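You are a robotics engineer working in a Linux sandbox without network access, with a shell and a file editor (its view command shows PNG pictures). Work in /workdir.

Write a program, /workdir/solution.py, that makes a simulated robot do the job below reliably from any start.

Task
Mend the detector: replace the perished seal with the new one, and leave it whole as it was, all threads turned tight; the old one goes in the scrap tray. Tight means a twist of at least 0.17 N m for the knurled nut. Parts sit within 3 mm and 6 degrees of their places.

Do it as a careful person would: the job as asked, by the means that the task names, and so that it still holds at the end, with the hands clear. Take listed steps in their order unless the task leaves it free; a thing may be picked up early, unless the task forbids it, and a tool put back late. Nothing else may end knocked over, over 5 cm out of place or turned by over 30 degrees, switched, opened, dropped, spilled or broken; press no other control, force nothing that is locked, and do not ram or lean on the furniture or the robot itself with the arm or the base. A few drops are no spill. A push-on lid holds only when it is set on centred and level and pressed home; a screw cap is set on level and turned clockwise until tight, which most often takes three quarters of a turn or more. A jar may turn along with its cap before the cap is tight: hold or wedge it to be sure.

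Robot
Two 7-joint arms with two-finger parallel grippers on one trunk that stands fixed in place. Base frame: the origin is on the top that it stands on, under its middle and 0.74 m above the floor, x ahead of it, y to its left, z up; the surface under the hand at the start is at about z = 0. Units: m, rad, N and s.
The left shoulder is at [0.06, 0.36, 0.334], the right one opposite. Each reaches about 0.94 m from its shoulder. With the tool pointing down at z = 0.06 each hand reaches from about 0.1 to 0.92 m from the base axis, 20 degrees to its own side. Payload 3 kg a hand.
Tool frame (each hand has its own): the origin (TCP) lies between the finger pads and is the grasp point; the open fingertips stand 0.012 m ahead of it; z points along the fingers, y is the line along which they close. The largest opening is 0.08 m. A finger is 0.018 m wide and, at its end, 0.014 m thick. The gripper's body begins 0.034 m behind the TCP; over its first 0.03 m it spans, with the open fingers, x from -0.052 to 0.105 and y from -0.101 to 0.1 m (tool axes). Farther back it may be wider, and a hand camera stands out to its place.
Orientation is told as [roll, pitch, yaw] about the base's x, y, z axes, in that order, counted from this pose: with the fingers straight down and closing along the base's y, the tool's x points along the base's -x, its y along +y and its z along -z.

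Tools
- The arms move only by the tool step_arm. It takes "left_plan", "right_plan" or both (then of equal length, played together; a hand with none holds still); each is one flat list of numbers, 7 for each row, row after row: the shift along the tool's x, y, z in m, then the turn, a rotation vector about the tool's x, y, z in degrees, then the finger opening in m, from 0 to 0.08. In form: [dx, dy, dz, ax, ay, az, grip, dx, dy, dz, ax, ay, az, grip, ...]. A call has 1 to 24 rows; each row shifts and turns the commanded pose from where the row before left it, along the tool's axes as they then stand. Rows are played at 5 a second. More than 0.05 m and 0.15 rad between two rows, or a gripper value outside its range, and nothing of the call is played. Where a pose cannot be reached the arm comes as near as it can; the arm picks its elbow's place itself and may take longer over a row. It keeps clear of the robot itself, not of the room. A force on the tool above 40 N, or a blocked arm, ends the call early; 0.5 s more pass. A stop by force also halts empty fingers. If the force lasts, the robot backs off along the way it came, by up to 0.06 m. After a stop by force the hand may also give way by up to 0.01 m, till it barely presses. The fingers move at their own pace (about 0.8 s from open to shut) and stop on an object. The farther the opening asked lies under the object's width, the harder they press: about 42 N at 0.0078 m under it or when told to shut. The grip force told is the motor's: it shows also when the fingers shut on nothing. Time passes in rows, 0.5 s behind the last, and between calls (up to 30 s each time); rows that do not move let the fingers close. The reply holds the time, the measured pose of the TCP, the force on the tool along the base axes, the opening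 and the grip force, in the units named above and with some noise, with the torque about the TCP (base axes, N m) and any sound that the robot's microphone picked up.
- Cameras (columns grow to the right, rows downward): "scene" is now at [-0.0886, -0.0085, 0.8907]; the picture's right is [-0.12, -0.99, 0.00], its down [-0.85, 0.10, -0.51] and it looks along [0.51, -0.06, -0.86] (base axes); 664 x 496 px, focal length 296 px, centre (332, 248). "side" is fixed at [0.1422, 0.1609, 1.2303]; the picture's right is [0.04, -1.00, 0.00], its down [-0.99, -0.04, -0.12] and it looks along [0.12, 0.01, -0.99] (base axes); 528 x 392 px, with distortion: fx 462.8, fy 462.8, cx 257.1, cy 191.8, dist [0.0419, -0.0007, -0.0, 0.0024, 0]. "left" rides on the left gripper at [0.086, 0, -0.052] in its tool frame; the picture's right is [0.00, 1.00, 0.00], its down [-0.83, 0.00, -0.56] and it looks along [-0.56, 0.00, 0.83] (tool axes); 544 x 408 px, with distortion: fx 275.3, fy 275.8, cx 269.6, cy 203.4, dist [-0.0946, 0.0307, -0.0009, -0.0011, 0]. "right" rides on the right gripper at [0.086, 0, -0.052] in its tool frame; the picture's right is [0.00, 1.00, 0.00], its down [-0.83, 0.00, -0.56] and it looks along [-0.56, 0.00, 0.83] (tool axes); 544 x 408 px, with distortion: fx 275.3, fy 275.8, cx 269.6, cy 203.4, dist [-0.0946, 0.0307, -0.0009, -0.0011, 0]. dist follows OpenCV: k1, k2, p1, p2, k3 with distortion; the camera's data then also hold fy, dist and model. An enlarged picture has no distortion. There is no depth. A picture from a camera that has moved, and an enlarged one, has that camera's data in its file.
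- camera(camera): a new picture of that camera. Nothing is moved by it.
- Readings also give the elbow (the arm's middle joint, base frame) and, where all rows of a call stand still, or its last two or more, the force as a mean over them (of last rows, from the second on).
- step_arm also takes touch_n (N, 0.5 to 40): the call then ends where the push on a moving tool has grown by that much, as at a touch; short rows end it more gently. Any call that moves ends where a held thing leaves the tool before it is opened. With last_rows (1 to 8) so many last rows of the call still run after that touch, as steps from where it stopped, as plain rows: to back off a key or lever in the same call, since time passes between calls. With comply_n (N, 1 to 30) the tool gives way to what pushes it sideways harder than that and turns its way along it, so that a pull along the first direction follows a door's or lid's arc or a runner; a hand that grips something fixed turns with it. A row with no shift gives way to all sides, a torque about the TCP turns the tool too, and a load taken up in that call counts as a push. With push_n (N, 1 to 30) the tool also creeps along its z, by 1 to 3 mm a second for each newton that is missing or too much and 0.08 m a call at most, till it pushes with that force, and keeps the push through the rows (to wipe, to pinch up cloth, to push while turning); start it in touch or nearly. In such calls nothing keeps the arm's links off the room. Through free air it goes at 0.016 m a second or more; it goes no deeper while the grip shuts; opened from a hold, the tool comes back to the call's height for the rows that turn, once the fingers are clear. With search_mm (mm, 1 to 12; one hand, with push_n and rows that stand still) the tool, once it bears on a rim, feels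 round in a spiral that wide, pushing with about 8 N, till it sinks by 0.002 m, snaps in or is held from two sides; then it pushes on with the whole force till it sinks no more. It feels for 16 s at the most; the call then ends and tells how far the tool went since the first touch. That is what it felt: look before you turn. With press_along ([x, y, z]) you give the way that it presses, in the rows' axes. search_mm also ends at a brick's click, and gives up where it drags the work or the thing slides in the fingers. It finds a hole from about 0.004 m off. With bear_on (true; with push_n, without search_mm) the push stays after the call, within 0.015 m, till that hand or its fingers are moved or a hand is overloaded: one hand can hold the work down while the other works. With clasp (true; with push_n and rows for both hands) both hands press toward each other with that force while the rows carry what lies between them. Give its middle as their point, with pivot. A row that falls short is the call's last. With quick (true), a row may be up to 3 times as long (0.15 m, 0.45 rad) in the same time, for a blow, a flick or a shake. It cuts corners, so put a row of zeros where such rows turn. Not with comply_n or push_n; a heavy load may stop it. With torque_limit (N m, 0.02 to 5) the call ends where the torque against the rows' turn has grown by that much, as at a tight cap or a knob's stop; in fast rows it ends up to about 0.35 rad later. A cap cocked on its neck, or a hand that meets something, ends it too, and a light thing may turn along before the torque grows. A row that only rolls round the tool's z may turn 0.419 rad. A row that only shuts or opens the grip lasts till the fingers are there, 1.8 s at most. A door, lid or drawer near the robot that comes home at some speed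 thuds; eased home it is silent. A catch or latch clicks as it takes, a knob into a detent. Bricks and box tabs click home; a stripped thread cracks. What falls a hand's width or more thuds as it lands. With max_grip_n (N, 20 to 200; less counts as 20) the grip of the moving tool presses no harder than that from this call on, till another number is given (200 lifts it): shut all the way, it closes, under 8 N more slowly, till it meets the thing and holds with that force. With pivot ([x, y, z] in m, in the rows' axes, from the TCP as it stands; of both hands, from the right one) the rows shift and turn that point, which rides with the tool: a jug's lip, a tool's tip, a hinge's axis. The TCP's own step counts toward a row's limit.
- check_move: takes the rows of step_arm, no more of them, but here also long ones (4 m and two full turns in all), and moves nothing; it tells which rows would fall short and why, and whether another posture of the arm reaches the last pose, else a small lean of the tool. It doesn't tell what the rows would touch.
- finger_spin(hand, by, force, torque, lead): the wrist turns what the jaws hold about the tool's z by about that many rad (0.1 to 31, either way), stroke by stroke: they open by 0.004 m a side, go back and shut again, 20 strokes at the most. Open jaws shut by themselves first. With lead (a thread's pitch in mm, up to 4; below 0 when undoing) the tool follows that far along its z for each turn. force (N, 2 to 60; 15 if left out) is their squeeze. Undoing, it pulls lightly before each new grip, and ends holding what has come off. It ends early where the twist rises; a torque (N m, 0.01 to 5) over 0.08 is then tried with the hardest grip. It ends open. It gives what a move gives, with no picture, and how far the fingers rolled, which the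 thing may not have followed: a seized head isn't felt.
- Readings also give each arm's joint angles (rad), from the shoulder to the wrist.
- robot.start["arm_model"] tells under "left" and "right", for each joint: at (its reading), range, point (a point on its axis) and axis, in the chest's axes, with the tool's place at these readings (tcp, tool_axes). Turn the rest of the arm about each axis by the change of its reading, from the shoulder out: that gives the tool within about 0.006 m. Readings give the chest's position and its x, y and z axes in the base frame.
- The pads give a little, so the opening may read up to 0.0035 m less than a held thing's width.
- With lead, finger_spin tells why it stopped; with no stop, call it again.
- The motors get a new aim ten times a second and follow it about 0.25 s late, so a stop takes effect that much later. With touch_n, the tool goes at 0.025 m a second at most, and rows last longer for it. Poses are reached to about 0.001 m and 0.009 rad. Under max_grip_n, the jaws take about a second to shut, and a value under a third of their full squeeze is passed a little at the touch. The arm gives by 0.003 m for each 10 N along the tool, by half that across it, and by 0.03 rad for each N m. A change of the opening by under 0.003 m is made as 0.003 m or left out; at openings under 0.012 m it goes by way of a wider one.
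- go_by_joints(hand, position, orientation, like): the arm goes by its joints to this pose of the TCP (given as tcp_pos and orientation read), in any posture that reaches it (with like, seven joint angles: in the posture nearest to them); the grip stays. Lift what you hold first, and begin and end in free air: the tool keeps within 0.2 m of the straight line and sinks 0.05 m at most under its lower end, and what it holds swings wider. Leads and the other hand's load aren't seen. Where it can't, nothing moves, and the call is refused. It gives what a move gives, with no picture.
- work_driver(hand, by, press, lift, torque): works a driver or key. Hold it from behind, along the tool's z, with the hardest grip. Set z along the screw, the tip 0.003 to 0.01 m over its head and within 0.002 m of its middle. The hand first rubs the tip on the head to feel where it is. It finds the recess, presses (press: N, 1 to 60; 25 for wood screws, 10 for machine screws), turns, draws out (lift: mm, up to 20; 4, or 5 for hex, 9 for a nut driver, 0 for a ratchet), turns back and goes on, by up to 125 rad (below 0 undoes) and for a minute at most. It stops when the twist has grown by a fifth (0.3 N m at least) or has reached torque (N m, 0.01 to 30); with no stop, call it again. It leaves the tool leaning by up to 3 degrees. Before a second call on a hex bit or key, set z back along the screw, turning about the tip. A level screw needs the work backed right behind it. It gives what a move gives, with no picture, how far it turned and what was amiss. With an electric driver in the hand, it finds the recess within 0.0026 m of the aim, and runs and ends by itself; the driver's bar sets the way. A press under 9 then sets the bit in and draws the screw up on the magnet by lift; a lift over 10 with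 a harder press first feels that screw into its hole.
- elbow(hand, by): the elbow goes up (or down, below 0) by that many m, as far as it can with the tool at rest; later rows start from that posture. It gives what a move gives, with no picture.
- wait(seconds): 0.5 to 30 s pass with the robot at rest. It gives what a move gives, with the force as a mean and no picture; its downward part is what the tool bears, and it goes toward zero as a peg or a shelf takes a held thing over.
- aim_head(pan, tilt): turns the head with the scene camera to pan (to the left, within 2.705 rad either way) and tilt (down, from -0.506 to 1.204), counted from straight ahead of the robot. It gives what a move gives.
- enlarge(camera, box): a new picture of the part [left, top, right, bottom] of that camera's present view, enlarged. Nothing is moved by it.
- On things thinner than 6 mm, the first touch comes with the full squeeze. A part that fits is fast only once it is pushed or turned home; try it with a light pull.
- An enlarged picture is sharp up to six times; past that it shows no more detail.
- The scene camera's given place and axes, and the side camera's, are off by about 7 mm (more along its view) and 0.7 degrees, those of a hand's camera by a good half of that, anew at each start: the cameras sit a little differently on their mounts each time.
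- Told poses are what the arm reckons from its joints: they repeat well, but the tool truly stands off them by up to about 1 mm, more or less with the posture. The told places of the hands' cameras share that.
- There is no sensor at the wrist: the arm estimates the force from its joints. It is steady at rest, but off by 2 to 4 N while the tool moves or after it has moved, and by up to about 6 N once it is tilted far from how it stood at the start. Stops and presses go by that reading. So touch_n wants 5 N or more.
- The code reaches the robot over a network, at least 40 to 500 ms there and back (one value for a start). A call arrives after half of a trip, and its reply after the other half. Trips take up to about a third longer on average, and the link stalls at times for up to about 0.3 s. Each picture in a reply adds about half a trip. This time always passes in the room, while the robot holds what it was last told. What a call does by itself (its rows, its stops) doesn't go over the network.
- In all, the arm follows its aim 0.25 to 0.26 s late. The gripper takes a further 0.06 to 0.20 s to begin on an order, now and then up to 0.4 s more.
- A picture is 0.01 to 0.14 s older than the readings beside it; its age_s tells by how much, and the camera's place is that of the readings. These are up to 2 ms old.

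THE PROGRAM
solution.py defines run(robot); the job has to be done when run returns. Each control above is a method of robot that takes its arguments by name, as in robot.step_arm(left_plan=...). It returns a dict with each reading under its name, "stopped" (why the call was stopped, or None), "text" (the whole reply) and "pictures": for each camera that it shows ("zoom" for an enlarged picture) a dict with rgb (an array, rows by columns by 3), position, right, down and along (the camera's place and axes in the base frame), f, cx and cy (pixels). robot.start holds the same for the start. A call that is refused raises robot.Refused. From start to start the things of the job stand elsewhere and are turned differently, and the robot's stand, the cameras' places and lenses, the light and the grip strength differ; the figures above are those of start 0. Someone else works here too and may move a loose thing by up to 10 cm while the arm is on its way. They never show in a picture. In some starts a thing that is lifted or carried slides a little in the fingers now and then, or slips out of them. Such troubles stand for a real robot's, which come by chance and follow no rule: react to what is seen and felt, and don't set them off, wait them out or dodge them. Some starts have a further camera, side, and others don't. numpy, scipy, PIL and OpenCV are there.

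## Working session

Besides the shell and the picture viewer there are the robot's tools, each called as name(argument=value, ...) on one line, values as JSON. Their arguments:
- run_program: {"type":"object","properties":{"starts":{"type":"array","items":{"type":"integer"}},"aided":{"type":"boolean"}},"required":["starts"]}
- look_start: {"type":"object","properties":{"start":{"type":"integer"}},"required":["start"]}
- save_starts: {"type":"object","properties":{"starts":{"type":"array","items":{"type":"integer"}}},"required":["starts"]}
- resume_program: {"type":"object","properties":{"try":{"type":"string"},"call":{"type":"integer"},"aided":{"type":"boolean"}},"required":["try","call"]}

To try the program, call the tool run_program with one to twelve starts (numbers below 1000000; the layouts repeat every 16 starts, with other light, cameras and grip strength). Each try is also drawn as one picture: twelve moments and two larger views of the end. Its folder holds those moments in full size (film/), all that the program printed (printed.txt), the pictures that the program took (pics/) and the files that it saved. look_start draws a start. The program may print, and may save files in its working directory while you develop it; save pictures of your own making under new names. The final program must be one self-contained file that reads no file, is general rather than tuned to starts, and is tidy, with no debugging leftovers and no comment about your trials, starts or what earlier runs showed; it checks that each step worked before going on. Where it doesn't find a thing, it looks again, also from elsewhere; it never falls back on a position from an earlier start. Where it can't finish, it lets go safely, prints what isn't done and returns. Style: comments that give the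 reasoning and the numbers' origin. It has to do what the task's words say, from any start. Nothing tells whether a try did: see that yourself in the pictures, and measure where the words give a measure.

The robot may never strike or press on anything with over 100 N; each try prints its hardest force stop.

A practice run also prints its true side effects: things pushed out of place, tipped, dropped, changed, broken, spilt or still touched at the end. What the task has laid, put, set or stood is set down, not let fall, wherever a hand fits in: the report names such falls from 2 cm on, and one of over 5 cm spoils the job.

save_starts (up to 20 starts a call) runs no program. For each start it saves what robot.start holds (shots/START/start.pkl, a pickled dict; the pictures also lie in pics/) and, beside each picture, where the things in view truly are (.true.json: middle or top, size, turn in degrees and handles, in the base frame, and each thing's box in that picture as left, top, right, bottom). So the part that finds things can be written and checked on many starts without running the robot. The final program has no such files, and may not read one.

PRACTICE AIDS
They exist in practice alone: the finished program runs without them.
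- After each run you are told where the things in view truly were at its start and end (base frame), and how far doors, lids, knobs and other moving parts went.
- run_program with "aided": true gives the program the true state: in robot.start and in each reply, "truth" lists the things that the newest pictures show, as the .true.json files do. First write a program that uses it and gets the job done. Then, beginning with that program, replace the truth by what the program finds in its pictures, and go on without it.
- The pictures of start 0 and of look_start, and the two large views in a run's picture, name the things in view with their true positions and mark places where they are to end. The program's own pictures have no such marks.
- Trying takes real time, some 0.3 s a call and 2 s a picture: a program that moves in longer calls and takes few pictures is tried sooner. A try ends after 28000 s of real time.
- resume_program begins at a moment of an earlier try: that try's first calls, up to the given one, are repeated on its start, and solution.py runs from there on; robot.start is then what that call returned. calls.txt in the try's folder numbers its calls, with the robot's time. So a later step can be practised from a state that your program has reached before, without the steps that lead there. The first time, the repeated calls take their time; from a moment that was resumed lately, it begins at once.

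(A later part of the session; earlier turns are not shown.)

```bash
cd /workdir && cat src/c_moving.py
```

```text
# ---------------------------------------------------------------------------- moving

SHOULDER = np.array([0.06, -0.36, 0.0])     # the right arm's first axis
CEILING = 0.36                              # a TCP this high clears all, with the tube in hand


class Trouble(Exception):
    """A step did not go as it should."""


class OutOfReach(Trouble):
    """The arm cannot get to a place, or there is no room for the hand."""


class Slipped(Trouble):
    """The held thing has left the fingers."""


@dataclass
class Pose:
    place: np.ndarray
    yaw: float                  # counted on past a full turn, as the wrist winds
    pitch: float = 0.0
    roll: float = 0.0

    @property
    def axes(self):
        return turned(self.roll, self.pitch, self.yaw) @ DOWNWARD

    def at(self, z):
        return Pose(at_height(self.place, z), self.yaw, self.pitch, self.roll)

    def raised(self, by):
        return self.at(self.place[2] + by)

    def moved(self, by):
        return Pose(self.place + by, self.yaw, self.pitch, self.roll)

    @property
    def angles(self):
        return np.array([self.yaw, self.pitch, self.roll])

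    def mixed(self, other, share):
        return Pose(self.place + share * (other.place - self.place),
                    *(self.angles + share * (other.angles - self.angles)))

    def towards(self, other, step, turn):
        """Evenly spaced poses on the way to another, that one included."""
        count = 1 + int(max(np.linalg.norm(other.place - self.place) / step,
                            np.abs(other.angles - self.angles).sum() / turn))
        return [self.mixed(other, (i + 1) / count) for i in range(count)]


def easy_yaw(place):
    """The yaw in the middle of the last joint's range (-209 to 119) with the hand upright."""
    return np.degrees(np.arctan2(place[1] - SHOULDER[1], place[0] - SHOULDER[0])) + 45


def box_points(xs, ys, zs, gap=0.014):
    sides = [np.linspace(a, b, 2 + int(abs(b - a) / gap)) for a, b in (xs, ys, zs)]
    points = np.stack(np.meshgrid(*sides), axis=-1).reshape(-1, 3)
    return points[((points == points.min(0)) | (points == points.max(0))).any(axis=1)]


def finger_points(opening, side):
    """One finger in the tool's axes: its pad, and its shank, which bends outward."""
    return [box_points((-0.0105, 0.0105), side * (opening / 2 + np.array(ys)), zs)
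            for ys, zs in (((-0.001, 0.015), (0.013, -0.010)), ((0.003, 0.027), (-0.010, -0.040)))]


# The hand behind the fingers in the tool's axes: palm, the box on its back, the camera's
# bar and the last link. Only the faces towards the work are needed.
HAND = np.concatenate([box_points((-0.031, 0.031), (-0.101, 0.101), (-0.034, -0.047)),
                       box_points((-0.053, -0.040), (-0.035, 0.035), (-0.049, -0.086)),
                       box_points((0.040, 0.105), (-0.022, 0.022), (-0.034, -0.047)),
                       box_points((-0.044, 0.044), (-0.044, 0.044), (-0.108, -0.220), 0.03)])


def hand_points(pose, opening):
    """Points on the hand and wrist in the base frame."""
    local = np.concatenate([HAND] + finger_points(opening, 1) + finger_points(opening, -1))
    # The wrist's housing (radius 0.05) sits 0.207 behind the TCP, 0.088 towards the arm.
    along = pose.axes[:, 2]
    back = pose.place - 0.207 * along
    arm = at_height(SHOULDER, back[2]) - back
    arm -= (arm @ along) * along
    housing = back + 0.088 * arm / (np.linalg.norm(arm) + 1e-9)
    return np.concatenate([local @ pose.axes.T + pose.place,
                           housing + box_points((-0.045, 0.045), (-0.045, 0.045), (-0.048, -0.048), 0.025)])


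def row_between(last, pose, opening):
    """The row from one pose to the next, and the pose that it really ends at: the robot
    rounds each shift to 0.1 mm, which would add up over many rows."""
    shift = np.round(last.axes.T @ (pose.place - last.place), 4)
    spin = Rotation.from_matrix(last.axes.T @ pose.axes).as_rotvec(degrees=True)
    return [*shift, *spin, opening], Pose(last.place + last.axes @ shift, *pose.angles)


class Hand:
    """The right hand, moved by poses in the base frame."""

    def __init__(self, robot):
        self.robot = robot
        self.adopt(robot.start)
        self.opening = min(self.width, 0.08)    # as last asked
        self.soft = False                       # whether what it last shut on gives way

    def adopt(self, reply):
        """Count on from the measured pose; the last joint tells which turn the yaw is on."""
        self.now = reply
        place = np.array(reply["right_tcp_pos"])
        self.aim = Pose(place, easy_yaw(place) - 45 - np.degrees(reply["right_joint angles"][6]))
        self.aim = self.pose                    # the commanded pose, which rows count from

    @property
    def pose(self):
        roll, pitch, yaw = np.degrees(self.now["right_orientation"])
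        return Pose(np.array(self.now["right_tcp_pos"], float), nearest_angle(yaw, self.aim.yaw), pitch, roll)

    @property
    def width(self):
        return self.now["right_grip_width"]

    @property
    def grips(self):
        """Whether something is between the pads: empty jaws read 0.1 N, a soft seal 3 N."""
        return self.now["right_grip_force"] > 1.2 and self.width > 0.005

    def rows(self, poses, step, turn):
        """The rows that lead through these poses, each with the pose that it ends at."""
        rows, last = [], self.aim
        for goal in poses:
            for pose in last.towards(goal, step, turn):
                rows.append(row_between(last, pose, self.opening))
                last = rows[-1][1]
        return rows

    def play(self, rows, **limits):
        """Play rows; False if a stop that was asked for, or a harmless one, ended them."""
        for first in range(0, len(rows), 24):
            part = rows[first:first + 24]
            self.now = self.robot.step_arm(
                right_plan=[float(v) for row, _ in part for v in row], **limits)
            stopped = self.now["stopped"]
            if stopped or "out of reach" in self.now["text"]:
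                self.aim = self.aim.mixed(part[-1][1], 0.5)     # tells which turn the yaw is on
                self.aim = self.pose
                if stopped and "left the" in stopped:
                    if not (self.soft and self.grips):
                        raise Slipped("a part has slipped out of the fingers")
                    # A seal that gives way is taken for a loss, and the jaws may halt past
                    # their aim. Opening them again, however little, would drop it.
                    self.opening = min(self.opening, self.width)
                    return False
                if stopped and limits and "passed its limit" not in stopped:
                    return False
                raise Trouble(stopped) if stopped else OutOfReach("a pose was out of reach")
            self.aim = part[-1][1]
        # Each move ends some 0.5 mm off at random: heed only a part of that, to stop drift.
        # Further off, something has pushed the hand, and the robot counts on from there.
        pushed = np.linalg.norm(self.aim.place - self.pose.place) > 0.0013
        self.aim = self.aim.mixed(self.pose, 1.0 if pushed else 0.3)
        return True

    def go(self, pose, step=0.04, touch=None):
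        """Move to a pose by so much a row; False if a touch (N) ended it."""
        for _ in range(4):
            if self.play(self.rows([pose], step, 8.0), **({"touch_n": touch} if touch else {})):
                return True
            if "left the" not in self.now["stopped"]:
                break
        return False

    def settle(self, pose):
        """Go to a pose, and once or twice more if it is missed by more than the usual."""
        for _ in range(3):
            self.go(pose, step=0.015)
            miss = Rotation.from_matrix(self.pose.axes.T @ pose.axes).magnitude()
            if np.linalg.norm(self.pose.place - pose.place) < 0.0008 and miss < np.radians(0.7):
                return

    def feel(self, pose, step=0.005, touch=7):
        """Go up or down to a pose unless something is met; gives how far short it ends.
        The force estimate wanders by 4 N, so a touch counts only if it comes twice at one height."""
        short = np.inf
        while not self.go(pose, step=step, touch=touch):
            before, short = short, abs(self.pose.place[2] - pose.place[2])
            if short > before - 0.001:
                return short
            step = min(step, 0.002)
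        return 0.0

    def feel_in(self):
        """Press a held part that bears on a rim and circle till it sinks onto its peg."""
        self.play(2 * [([0] * 6 + [self.opening], self.aim)], push_n=8, search_mm=4)
        self.aim = self.pose

    def jaws(self, opening):
        self.opening = opening
        self.play([([0] * 6 + [opening], self.aim)])

    def shut_on(self, kind):
        self.soft = kind.soft
        self.jaws(kind.shut)

    def twist(self, strokes, pace=24.0):
        """For each (opening, angle, rise): set the jaws, then roll anticlockwise and rise."""
        rows, last, goal = [], self.aim, self.aim
        for opening, angle, rise in strokes:
            count = int(np.ceil(abs(angle) / pace))
            rows.append(([0] * 6 + [opening], last))
            for _ in range(count):
                goal = Pose(goal.place + rise / count * UP, goal.yaw + angle / count, goal.pitch, goal.roll)
                rows.append(row_between(last, goal, opening))
                last = rows[-1][1]
            self.opening = opening
        self.play(rows)

    def let_twist_go(self, opening):
        """Open the jaws; gives the twist (N m) that they held against a clockwise turn. The
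        estimate's error changes only when the arm moves, so it drops out of this difference."""
        held = self.now["right_moment"][2]
        self.jaws(opening)
        return held - self.now["right_moment"][2]

    def can_reach(self, poses):
        plan = [float(v) for row, _ in self.rows(poses, 1.0, 80.0) for v in row]
        try:
            return "fall short" not in self.robot.check_move(right_plan=plan)["text"]
        except self.robot.Refused:
            return False

    def unwind(self):
        """From high up, go by the joints to an easy posture: elbow up, every joint mid-range."""
        place = np.array([0.35, -0.05, CEILING])
        yaw, bearing = np.radians([easy_yaw(place), easy_yaw(place) - 45]).tolist()
        for _ in range(4):
            with contextlib.suppress(self.robot.Refused):
                if self.pose.place[2] > 0.28:       # on its way the tool may sink by 0.05
                    return self.adopt(self.robot.go_by_joints(
                        hand="right", position=place.tolist(), orientation=[0.0, 0.0, yaw],
                        like=[bearing - 0.5, -0.2, 0.5, 2.4, 0.1, 1.0, -0.8]))
            with contextlib.suppress(OutOfReach):   # cramped by the robot itself: a part by rows
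                self.go(self.pose.mixed(Pose(place, easy_yaw(place)), 0.4), touch=15)


def park_left_arm(robot, work):
    """Swing the idle arm out to the left, with its shoulder's housing square to the work:
    pointing at it, the housing is in the right wrist's way."""
    model = robot.start["arm_model"]["left"]
    shoulder = model["point"][0]
    bearing = np.arctan2(work[1] - shoulder[1], work[0] - shoulder[0])
    joints = [-bearing, -0.25, bearing - 0.55, 1.8, 0.0, 1.3, 0.0]
    turn, shift = np.eye(3), np.zeros(3)
    for angle, at, axis, point in zip(joints, model["at"], model["axis"], model["point"]):
        step = Rotation.from_rotvec(np.array(axis) * (angle - at)).as_matrix()
        turn, shift = turn @ step, shift + turn @ (point - step @ point)
    chest = np.array(robot.start["chest axes"]).T
    place = chest @ (turn @ model["tcp"] + shift) + robot.start["chest position"]
    axes = chest @ turn @ np.array(model["tool_axes"]).T
    robot.go_by_joints(hand="left", position=place.tolist(), like=[float(j) for j in joints],
                       orientation=Rotation.from_matrix(axes @ DOWNWARD).as_euler("xyz").tolist())


# -------------------------------------------------------------------- room for the hand

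def block_gap(points, place, yaw, half_length, half_width, radius, top):
    """The points' distances from a block with rounded corners that stands on the table."""
    offset = points - place
    level = np.hypot(np.maximum(abs(offset @ heading(yaw)) - half_length, 0),
                     np.maximum(abs(offset @ heading(yaw + 90)) - half_width, 0))
    return np.hypot(np.maximum(level - radius, 0), np.maximum(points[..., 2] - top, 0))


def thing_gap(points, thing):
    if thing.kind is DETECTOR:      # base plate, hose barbs, body, float and the two studs
        blocks = [(0, 0.085, 0.055, 0, 0.005), (0, 0.085, 0.008, 0, 0.032),
                  (0, 0.058, 0.030, 0, 0.042), (0, 0, 0, 0.020, FLOAT_TOP),
                  (STUD, 0, 0, 0.005, STUD_TOP), (-STUD, 0, 0, 0.005, STUD_TOP)]
    elif thing.kind is HEAD:        # plate and boss
        blocks = [(0, 0.054, 0.026, 0, 0.012), (0, 0, 0, 0.013, HEAD.height)]
    elif thing.kind is TRAY:
        blocks = [(0, 0.070, 0.055, 0, TRAY.height)]
    else:
        blocks = [(0, 0, 0, thing.kind.radius, thing.kind.height)]
    return np.min([block_gap(points, thing.place + x * heading(thing.yaw), thing.yaw, a, b, r,
                             thing.place[2] + top) for x, a, b, r, top in blocks], axis=0)


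class Top:
    """Which part of the table is bare. All else on it, apart from the job's own things, is
    taken to be as tall as the leaflet's stand. Beyond its edge there may be a wall."""
    CENTRE, HALF, CELL, TALL = np.array([0.35, 0.0, 0.0]), 0.6, 0.005, 0.27

    def __init__(self):
        self.points = grid(self.CENTRE, self.HALF, self.CELL, 0)
        self.bare = np.zeros(self.points.shape[:2], bool)
        self.from_taken = self.middle = np.zeros(self.bare.shape, np.float32)

    def add(self, view):
        pixels = view.pixel(self.points)
        self.bare |= sample(view.colour("table") * view.open, pixels) > 0.5

    def measure(self, things):
        """Work out the distances; the things' own ground and what they hide count as bare."""
        for thing in things:
            self.bare |= thing_gap(self.points, thing) < 0.03
        taken = cv2.morphologyEx((~self.bare).astype(np.uint8), cv2.MORPH_OPEN, np.ones((4, 4)))
        self.from_taken = cv2.distanceTransform(1 - taken, cv2.DIST_L2, 5) * self.CELL
        # The table is the hull of the largest broad patch: other things may have its colour.
        patches, _ = cv2.findContours((self.from_taken > 0.05).astype(np.uint8),
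                                      cv2.RETR_EXTERNAL, cv2.CHAIN_APPROX_SIMPLE)
        hull = cv2.fillConvexPoly(0 * taken, cv2.convexHull(max(patches, key=cv2.contourArea)), 1)
        self.middle = (cv2.distanceTransform(hull, cv2.DIST_L2, 5) * self.CELL > 0.06).astype(np.float32)

    def cells(self, points):
        return (points[..., :2] - self.CENTRE[:2] + self.HALF) / self.CELL

    def gap(self, points):
        return np.hypot(sample(self.from_taken, self.cells(points)),
                        np.maximum(points[..., 2] - self.TALL, 0))

    def inland(self, points):
        """Whether the hand, 0.11 in radius, can turn over these points within the table's edge."""
        return sample(self.middle, self.cells(points)) > 0.5
```

```bash
cd /workdir && sed -n 1,480p src/d_job.py
```

```text
# --------------------------------------------------------------------------- the job

HIGH = 0.31             # from here the hand's camera sees the work and all round it
ABOVE = 0.215           # the TCP where the fingertips clear the whole detector by 0.018
HOVER = 0.045           # the TCP over a thing's top for a close look, as in the calibration
STROKE = 110.0          # the most a finger can sweep round a nut without meeting the boss
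PITCH = 0.001           # of the thread
THREAD = 0.006          # how far a nut runs; above that it rests loose on the stud's plain tip
NUT_FREE = 0.033        # jaws 4 mm off the nut a side, so that they never drag it back
TIGHT = 0.19            # N m: the 0.17 that is asked, and the spread of the robot's estimate
ON_FLOAT = 0.049        # the jaws read 0.040 on the bare spigot, 0.051 on a seal round it or the float
SIDEWAYS = 74.0         # the hand's pitch at the perished seal: any steeper, the palm meets the float
ASLANT = (-15.0, 25.0, 42.0)    # pitches at a thing that is too near another for the upright hand
LEANING = 45.0          # its pitch when it lays that seal down: any flatter, the palm meets the tray
TIPPING = (-22.0, 48.0)  # the pitches at which the camera's bar and the palm just clear the table


def grasp_pose(kind, place, yaw, pitch=0.0):
    """The hand round a thing at this place. A leaning finger's corner is 0.015 under the TCP."""
    return Pose(place + max(kind.hold_z, 0.0165 if abs(pitch) > 5 else 0) * UP, yaw, pitch)


def scrap_pose(place, yaw):
    """The leaning hand as it lays the perished seal here. That hangs aslant, ahead of the
    TCP and down to 0.028 under it."""
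    return Pose(place + 0.008 * heading(yaw) + 0.028 * UP, yaw, LEANING)


@dataclass
class Hold:
    """A part in the fingers, and how it was when they shut on it."""
    thing: Thing
    pose: Pose
    width: float


class Job:
    def __init__(self, robot):
        self.robot, self.hand, self.top = robot, Hand(robot), Top()
        self.mounts = {"right": np.zeros(6), "scene": np.zeros(6)}
        self.shifts = {"right": np.zeros(3), "scene": np.zeros(3)}
        self.tables = {}
        self.scene = None
        self.hold = None
        self.retries = 0        # of the present step
        self.kept_free = np.zeros((0, 3))
        self.detector = Thing("detector", DETECTOR)
        self.nuts = [Thing("knurled nut", NUT), Thing("knurled nut", NUT)]
        self.head, self.tube = Thing("vent head", HEAD), Thing("sight tube", TUBE)
        self.old_seal, self.new_seal = Thing("perished seal", OLD_SEAL), Thing("new seal", NEW_SEAL)
        self.tray = Thing("scrap tray", TRAY)
        self.things = []        # those whose places are known

    def others(self, *left_out):
        return [t for t in self.things if t not in left_out and not (self.hold and t is self.hold.thing)]

    # ------------------------------------------------------------------ looking

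    def look(self, camera="right", at=None, half=0.0):
        """A picture: the whole view, or enlarged on a ball of this radius round a place."""
        lens = self.robot.start["pictures"][camera]
        rows, columns = lens["rgb"].shape[:2]
        box, pose = [0, 0, columns, rows], self.hand.pose
        if at is not None:
            if camera == "right":       # the camera's place on the hand, from the description
                offset = (at - pose.place) @ pose.axes - [0.086, 0, -0.052]
                local = np.array([[0, 1, 0], [-0.83, 0, -0.56], [-0.56, 0, 0.83]]) @ offset
            else:
                local = self.scene.axes @ (at - self.scene.place)
            middle = np.array([lens["cx"], lens["cy"]]) + lens["f"] * local[:2] / local[2]
            size = np.array([columns, rows]) * np.clip(2 * half * lens["f"] / local[2] / rows, 0.2, 1)
            corner = np.clip(middle - size / 2, 0, [columns, rows] - size)
            box = [int(v) for v in (*corner, *(corner + size))]
        view = View(self.robot.enlarge(camera=camera, box=box)["pictures"]["zoom"], self.tables.get(camera))
        view.set_mount(self.mounts[camera], self.shifts[camera])
        if camera == "right":
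            for piece in finger_points(self.hand.width, 1) + finger_points(self.hand.width, -1):
                view.hide(piece @ pose.axes.T + pose.place)
        if view.table is None:
            view.learn_table()
            self.tables[camera] = view.table
        return view

    def look_over_table(self, pan=0.0, tilt=1.1):
        self.robot.aim_head(pan=pan, tilt=tilt)
        self.scene = self.look("scene")
        return self.look("scene", Top.CENTRE, 0.42)

    def candidates(self, view, thing, near, reach):
        """Where this picture may show the thing, leaving out the lines of sight that meet another."""
        # The base plate makes half a tray, but so does a tray that a held seal hides.
        least = 0.8 if thing.kind is TRAY and self.hold is None else 0.4
        others = self.others(thing, self.old_seal if thing is self.tray else self.tray)

        def in_the_clear(seen):
            top = seen.place + seen.kind.face_z * UP
            sight = np.linspace(top, view.place, 200)
            return all(thing_gap(sight, other).min() > 0 for other in others)

        found = [c for c in view.spot(thing.kind, near, reach) if c.score > least and in_the_clear(c)]
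        # The perished seal has almost the table's colour, so its edges must show as well.
        return [c for c in found if thing.kind is not OLD_SEAL or view.refine(c).score > 0.5]

    def notice_moves(self):
        """Follow the loose things that someone has moved; True if there were any. A thing
        counts as moved if its place shows bare table and its like stands near by."""
        view, moved = self.look(), False
        for thing in self.others(self.detector):
            if thing.place[2] > 0:
                continue
            found = self.candidates(view, thing, thing.place, 0.13)
            nearest = min(found, key=lambda c: apart(c.place, thing.place), default=None)
            if nearest is None or apart(nearest.place, thing.place) < 0.015:
                continue
            face = thing.face_points()
            face = face[thing_gap(face, nearest) > 0.004]
            note("moved?", thing.name, thing.place, nearest.place, nearest.score, len(face) and view.share("table", face))
            if len(face) and view.share("table", face) > 0.7:
                self.put_at(thing, nearest)
                moved = True
        return moved

    def put_at(self, thing, seen):
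        if thing is self.tray and self.old_seal.place[2] == TRAY_FLOOR:
            self.old_seal.place = self.old_seal.place + seen.place - thing.place
        # The head looks the same both ways round: take it to have turned the least.
        thing.yaw = nearest_angle(seen.yaw, thing.yaw, 180) if thing is self.head else seen.yaw
        thing.place, thing.kind = seen.place, seen.kind

    def close_look(self, thing):
        """From over where the thing should be, measure where it is; False if not there."""
        for _ in range(3):
            top, pose = thing.place + thing.kind.height * UP, self.hand.pose
            if self.room(top[None], thing, self.tray) <= 0.005:
                return False            # something else stands there
            if apart(pose.place, top) > 0.004 or abs(pose.pitch) > 5:
                pose = self.come_over(lambda: self.best_grasp(thing))
                top = thing.place + thing.kind.height * UP
            # Leaning back, the camera hangs lower and would see the top too flat.
            self.hand.go(pose.at(top[2] + HOVER * (2 if pose.pitch < -5 else 1)), step=0.03)
            view = self.look(at=top, half=thing.kind.radius + 0.035)
            refine = view.refine_nut if thing in self.nuts else view.refine
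            found = [refine(seen) for seen in self.candidates(view, thing, thing.place, 0.05)]
            note("close", thing.name, thing.place, [(f.place, f.yaw, f.score, "OVER" if f.kind is NUT_OVER else "SIDE" if f.kind is NUT_ON_SIDE else "") for f in sorted(found, key=lambda f: -f.score)[:3]])
            best = max(found, key=lambda f: f.score, default=None)
            if best is None or best.score < 0.35:
                return False
            off = apart(best.place, thing.place)
            self.put_at(thing, best)
            if off < 0.008:
                return True
        return False

    def search(self, thing, check):
        """Look for a thing from above its last place, then from all over the table, and
        run the check on each likely place until one holds."""
        last = thing.place.copy()
        stations = [last] + [np.array([x, y, 0]) for x, y in
                             ((0.3, 0.1), (0.3, -0.15), (0.45, -0.1), (0.45, 0.1), (0.25, 0.3))]
        tried = []
        for station in filter(self.top.inland, stations):
            for side in (-90, 90):
                pose = Pose(at_height(station, HIGH), easy_yaw(station) + side)
                if not self.hand.can_reach([self.hand.pose.at(HIGH), pose]):
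                    continue
                self.travel(pose)
                found = self.candidates(self.look(), thing, station, 0.4)
                found += self.candidates(self.look_over_table(), thing, Top.CENTRE, 0.5)
                note("search", thing.name, [(f.place, f.score) for f in found])
                for guess in sorted(found, key=lambda c: apart(c.place, last) - c.score)[:3]:
                    if any(apart(guess.place, place) < 0.015 for place in tried):
                        continue
                    tried.append(guess.place)
                    self.put_at(thing, guess)
                    confirmed = False
                    try:
                        with contextlib.suppress(OutOfReach):
                            confirmed = check(thing)
                    finally:
                        if not confirmed:
                            thing.place = last
                    if confirmed:
                        return
        raise Trouble(f"the {thing.name} is not to be found")

    def find(self, thing):
        if not self.close_look(thing):
            self.search(thing, self.close_look)

    def off_home(self, thing, least=0.3):
        """How far from its place in the detector a part seems to stand, and whether it shows
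        well there. The view is slanted, so a part that stands too high seems to stand aside."""
        view = self.look(at=thing.home + thing.kind.face_z * UP, half=thing.kind.radius + 0.02)
        seen = view.refine(Thing(thing.name, thing.kind, thing.home, self.detector.yaw))
        share = view.share(thing.kind.colour, seen.face_points())
        note("sits", thing.name, (seen.place - thing.home) * 1000, seen.yaw - self.detector.yaw, seen.score, share)
        return seen.place - thing.home, seen.score > least and share > 0.3

    def sits(self, thing, least=0.3):
        """Whether a look from above shows the part at its place in the detector."""
        pose = self.hand.pose
        self.travel(pose.at(ABOVE) if apart(pose.place, thing.home) < 0.004
                    else Pose(at_height(thing.home, ABOVE), self.detector.yaw))
        offset, shows = self.off_home(thing, least)
        return shows and np.linalg.norm(offset) < 0.003

    def survey(self):
        """Find the detector, calibrate the hand's camera on it and map the table."""
        self.things = []
        for pan, tilt in ((0.0, 1.1), (0.5, 1.0), (-0.5, 1.0), (0.0, 0.8)):
            found = [c for c in self.look_over_table(pan, tilt).spot(DETECTOR, Top.CENTRE, 0.5) if c.score > 0.5]
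            if found:
                break
        else:
            raise Trouble("the detector is not to be found")
        rough = found[0]
        rough.yaw = nearest_angle(rough.yaw, easy_yaw(rough.place), 180)
        park_left_arm(self.robot, rough.place)
        scene = self.look_over_table(pan, tilt)
        seen_from_head = scene.refine(rough)

        over = Pose(at_height(rough.place, HIGH), rough.yaw - 90)
        self.hand.go(over.at(max(HIGH, self.hand.pose.place[2])))
        self.hand.go(over)
        wide = [self.look()]
        found = wide[0].spot(DETECTOR, rough.place, 0.05)
        if not found:
            raise Trouble("the hand's camera does not see the detector")
        rough.place = found[0].place
        nuts = rough.place + (NUT.seat + NUT.height) * UP
        close = [self.look(at=nuts, half=0.05)]
        for z, side in ((0.218, -90), (0.218, -35), (0.218, 35), (0.218, 90), (HIGH, 90)):
            self.hand.go(Pose(at_height(rough.place, z), rough.yaw + side))
            close.append(self.look(at=nuts, half=0.055))
        wide.append(self.look())
        self.mounts["right"], centre, yaw, misfit = calibrate(close, rough)
        note("calib", self.mounts["right"] * 1000, centre, yaw, misfit)
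        if misfit > 2:
            raise Trouble("the pictures of the detector do not agree")
        self.set_detector(centre, yaw)
        # The head camera is off by much the same shift all over the table.
        self.shifts["scene"] += centre - seen_from_head.place
        for view, camera in ((scene, "scene"), (wide[0], "right"), (wide[1], "right")):
            view.set_mount(self.mounts[camera], self.shifts[camera])
            self.top.add(view)

        self.things = [self.detector, self.head, self.tube, self.old_seal, *self.nuts]
        self.top.measure(self.things)
        for thing in (self.new_seal, self.tray):
            found = [c for view in (scene, *wide) for c in self.candidates(view, thing, Top.CENTRE, 0.5)]
            if found:
                self.put_at(thing, max(found, key=lambda c: c.score))
            else:
                thing.place = centre.copy()
                self.search(thing, lambda _: True)
            self.things.append(thing)
            note("found", thing.name, thing.place, thing.yaw)
        self.top.measure(self.things)

    def set_detector(self, centre, yaw):
        self.detector.place, self.detector.yaw, self.head.yaw = centre, yaw, yaw
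        for part, along in ((self.nuts[0], -STUD), (self.nuts[1], STUD), (self.head, 0),
                            (self.tube, 0), (self.old_seal, 0)):
            part.place = part.home = centre + along * heading(yaw) + part.kind.seat * UP
        self.new_seal.home = self.old_seal.home

    # ----------------------------------------------------------------- planning

    def room(self, points, *left_out):
        """The least distance from these points (last two axes) to anything on the table."""
        gaps = [thing_gap(points, t) for t in self.others(*left_out)] + [self.top.gap(points) + 0.005]
        return np.min(gaps, axis=0).min(axis=-1)

    def first_in_reach(self, poses, what, way=lambda pose: [pose.at(ABOVE)]):
        start = self.hand.pose
        for pose in poses[:40]:
            if self.hand.can_reach([start.at(max(ABOVE, start.place[2])), *way(pose), pose]):
                return pose
        raise OutOfReach(f"{what} is out of reach")

    def best_grasp(self, thing, tip=False):
        """The grasp with room enough round the hand and the least turning. The hand leans
        only to get at a thing in a tight place, or to tip a fallen nut towards its hub."""
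        kind, easy = thing.kind, easy_yaw(thing.place)
        yaws = (easy + np.arange(-135, 136, 15) if kind.round
                else nearest_angle(thing.yaw, easy) + np.array([0, -180, 180]))
        choices = []
        for yaw in yaws[abs(yaws - easy) < 140]:
            flipped = not kind.round and abs(nearest_angle(yaw, thing.yaw) - thing.yaw) > 90
            for pitch in ((0, *ASLANT) if not tip else TIPPING if kind.round else [TIPPING[int(flipped)]]):
                pose = grasp_pose(kind, thing.place, yaw, pitch)
                room = self.room(hand_points(pose, kind.opening), thing, self.tray if thing.kind.radius < 0.02 else None)
                if room > 0.001:
                    choices.append((min(room, 0.025) - 2e-5 * abs(yaw - self.hand.aim.yaw)
                                    - 0.017 * (pitch != 0) - 0.018 * (flipped and kind is HEAD), pose))
        return self.first_in_reach([pose for _, pose in sorted(choices, key=lambda c: -c[0])], f"the {thing.name}")

    def between_studs(self, z):
        """The upright hand over the float. Its palm and camera bar pass the studs only at
        32 to 50 degrees off their line."""
        side = 39 if self.hand.aim.yaw > self.detector.yaw + 5 else -39
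        return Pose(at_height(self.detector.place, z), self.detector.yaw + side)

    def laying_pose(self, place, yaw):
        """The pose in which the held thing just stands on this place."""
        kind, pitch = self.hold.thing.kind, self.hold.pose.pitch
        if kind is OLD_SEAL:
            return scrap_pose(place, yaw)
        pitch = min((0, *ASLANT, *TIPPING), key=lambda planned: abs(planned - pitch))
        if pitch in TIPPING:
            pitch = sum(TIPPING) - pitch    # tipped by 70 degrees, a nut falls the other 20
        return grasp_pose(kind, place, yaw, pitch)

    def parking_pose(self):
        """Where to stand the held thing: near the detector, out of the way of later steps."""
        kind = self.hold.thing.kind
        spots = grid(self.detector.place, 0.45, 0.025, 0).reshape(-1, 3)
        # A fallen nut needs room all round for the leaning hand that is to tip it.
        spots = spots[self.room(spots[:, None]) > (0.12 if kind in FALLEN else kind.radius + 0.025)]
        free = np.array([block_gap(self.kept_free, s, 0, 0, 0, kind.radius, kind.height).min() for s in spots])
        # Close to its shoulder or the trunk the arm is cramped; past the detector it leans over it.
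        from_shoulder = np.linalg.norm(spots - SHOULDER, axis=1)
        cost = (np.linalg.norm(spots - self.detector.place, axis=1) + 20 * np.maximum(0.03 - free, 0)
                + 0.3 * ~self.top.inland(spots)
                + 2 * np.maximum(0.33 - from_shoulder, 0) + 3 * np.maximum(0.15 - spots[:, 0], 0)
                + 2 * np.maximum(from_shoulder - apart(self.detector.place, SHOULDER), 0))
        choices = []
        for i in np.argsort(cost)[:80]:
            for side in (0, -30, 30, -60, 60, -90, 90):
                pose = self.laying_pose(spots[i], easy_yaw(spots[i]) + side)
                tight = max(0.03 - self.room(hand_points(pose, kind.opening)), 0)
                choices.append((cost[i] + 10 * tight + 3e-4 * abs(pose.yaw - self.hand.aim.yaw), pose))
        return self.first_in_reach([pose for _, pose in sorted(choices, key=lambda c: c[0])], "every free place")

    def sideways_grasp(self):
        """The nearly level grasp of the seal on its seat. The hand comes in 38 degrees off
        the studs' line, where the fingers pass on both sides of one stud, and stays 0.012
        short of the axis, since its palm meets that stud at 0.010."""
        poses = []
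        for way in self.detector.yaw + np.array([38, -38, 142, -142]):
            place = at_height(self.detector.place - 0.012 * heading(way), 0.0552)
            poses += [Pose(place, nearest_angle(way - 180, easy_yaw(place)), SIDEWAYS)]

        def worth(pose):
            room = self.room(hand_points(pose, OLD_SEAL.opening), *[t for t in self.things if t is not self.tray])
            # The wrist likes the fingers to point 30 degrees left of the line from the shoulder,
            # or more; further right, its fifth joint comes to its end.
            return min(room, 0.012) - 5e-5 * ((pose.yaw + 195 - easy_yaw(pose.place)) % 360)

        return self.first_in_reach(sorted(poses, key=worth, reverse=True), "the perished seal",
                                   lambda pose: [self.upright(pose), pose.at(0.225)])

    @staticmethod
    def upright(pose):
        """The pose over the studs from which the hand tilts to this one: tilting uses up
        some of the last joint's range."""
        yaw = pose.yaw + np.clip(easy_yaw(pose.place) - pose.yaw, -70, 70)
        return Pose(at_height(pose.place, 0.225), yaw)

    def tray_pose(self):
        """Where the hand lays the seal in the tray, along one of the tray's sides."""
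        yaws = nearest_angle(self.tray.yaw, self.hand.aim.yaw, 90) + np.arange(-180, 181, 90)
        poses = [scrap_pose(at_height(self.tray.place, TRAY_FLOOR), yaw) for yaw in yaws]

        def worth(pose):
            return (min(self.room(hand_points(pose, 0.058), self.tray), 0.02)
                    - 3e-5 * abs(pose.yaw - self.hand.aim.yaw))

        return self.first_in_reach(sorted(poses, key=worth, reverse=True), "the scrap tray")

    def keep_room(self):
        """Note where the hand will be for the seals, so that nothing is parked there."""
        tray = [scrap_pose(self.tray.place, self.tray.yaw + turn) for turn in (0, 90, 180, 270)]
        self.kept_free = np.concatenate(
            [hand_points(self.sideways_grasp(), 0.08), hand_points(self.best_grasp(self.new_seal), 0.08)]
            + [hand_points(pose, 0.06) for pose in tray])

    # ----------------------------------------------------------------- handling

    def travel(self, goal):
        """Go up, across and down to a pose, no higher than it takes to clear everything."""
        start = self.hand.pose

        def gaps(pose):
            points = hand_points(pose, self.hand.opening)
            if self.hold:
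                kind = self.hold.thing.kind
                foot = circle(kind.radius, -kind.hold_z - 0.005, count=12)[:, 0] + pose.place
                points = np.concatenate([points, foot])
            return np.array([min(thing_gap(points, t).min() for t in self.others()), self.top.gap(points).min()])

        if apart(start.place, goal.place) > 0.01 or abs(start.angles - goal.angles).max() > 5:
            lowest = max(start.place[2], goal.place[2])
            for z in np.arange(lowest, max(lowest, CEILING) + 0.001, 0.01):
                way = np.array([gaps(p) for p in [start.at(z)] + start.at(z).towards(goal.at(z), 0.015, 10)])
                # Things that are only guessed to be tall may stand as near as at the ends.
                if way[:, 0].min() > 0.014 and way[:, 1].min() >= min(0.015, way[0, 1], way[-1, 1]):
                    break
            if z > start.place[2] + 0.002:
                self.hand.go(start.at(z))
            if z > goal.place[2] + 0.002:
                self.hand.go(goal.at(z))
        self.hand.go(goal, step=0.03)

    def come_over(self, plan):
        """Go high over a planned pose and look round; plan anew if things have been moved."""
        for _ in range(3):
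            pose = plan()
            self.travel(pose.at(ABOVE + 0.01))
            if not self.notice_moves():
                break
        return pose

    def holds(self, kind):
        least = kind.width - (0.012 if kind.soft else 0.003)
        return self.hand.grips and least < self.hand.width < kind.width + 0.003

    def slide_in_hand(self):
        """How far the held part has slid down in the fingers, to about a millimetre."""
        kind, pose = self.hold.thing.kind, self.hand.pose
        view = self.look(at=pose.place, half=kind.radius + 0.015)
        view.open[:] = 1                # the fingers are beside the part, not in front of it
        offsets, score = view.fit(kind.edges, pose.place - (kind.hold_z + 0.003) * UP, pose.axes @ DOWNWARD,
                                  [0, 0, 0.008, 0, 0, 0])
        note("depth", self.hold.thing.name, 3 - offsets[2] * 1000, score)
        return 0.003 - offsets[2] if score > 0.25 else 0.0

    def take_hold(self, thing):
        if not self.holds(thing.kind):
            raise Trouble(f"the fingers did not get the {thing.name}")
        self.hold = Hold(thing, self.hand.pose, self.hand.width)

    def check_hold(self):
        """After a slip the jaws may shut on something else, such as the tube's gasket alone."""
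        kind = self.hold.thing.kind
        if not self.holds(kind) or not kind.soft and abs(self.hand.width - self.hold.width) > 0.001:
            raise Slipped(f"the {self.hold.thing.name} has slipped")

    def grasp(self, thing, pose):
        """From above: down round the thing, shut on it and lift it off what it stands on."""
        hand, kind = self.hand, thing.kind
        over = pose.at(thing.place[2] + kind.height + 0.02)
        hand.opening = kind.opening
        self.travel(over.at(np.clip(hand.pose.place[2], over.place[2], over.place[2] + 0.025)))
        hand.settle(over)
        # A part that has fallen back may hang high on the detector: then the palm meets it.
        if hand.feel(pose) > 0.003 and not thing.on_detector:
            raise Trouble(f"the fingers met something on the way down to the {thing.name}")
        hand.shut_on(kind)
        self.take_hold(thing)
        if hand.feel(pose.at(hand.pose.place[2] + 0.035), touch=15) > 0.003:
            raise Slipped(f"the {thing.name} does not come up")
        self.check_hold()

    def let_go(self, place, opening=None):
        thing, self.hold = self.hold.thing, None
        self.hand.jaws(opening or thing.kind.opening)
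        thing.place, thing.yaw = place, self.hand.pose.yaw

    def lower(self, pose):
        """Bring the held part straight down until it bears, slowly over the last 8 mm;
        gives how far that is above the pose."""
        if not self.hand.feel(pose.raised(0.008)):
            self.hand.go(pose.raised(-0.005), step=0.0012, touch=6)
            if self.hand.pose.place[2] > pose.place[2] + 0.002:
                self.hand.feel(pose.raised(-0.005), step=0.0012)
        note("above", self.hold.thing.name, self.hand.pose.place[2] - pose.place[2])
        return self.hand.pose.place[2] - pose.place[2]

    def park(self):
        """Stand the held part on a free place."""
        thing, pose = self.hold.thing, self.come_over(self.parking_pose)
        note("park", thing.name, pose.place, pose.yaw)
        self.hand.go(pose.raised(0.04), step=0.03)
        self.check_hold()
        if self.lower(pose) > 0.016:
            raise Trouble(f"the {thing.name} met something on its way to the table")
        self.let_go(at_height(pose.place, 0))
        self.hand.go(pose.at(thing.kind.height + HOVER), step=0.02)
```

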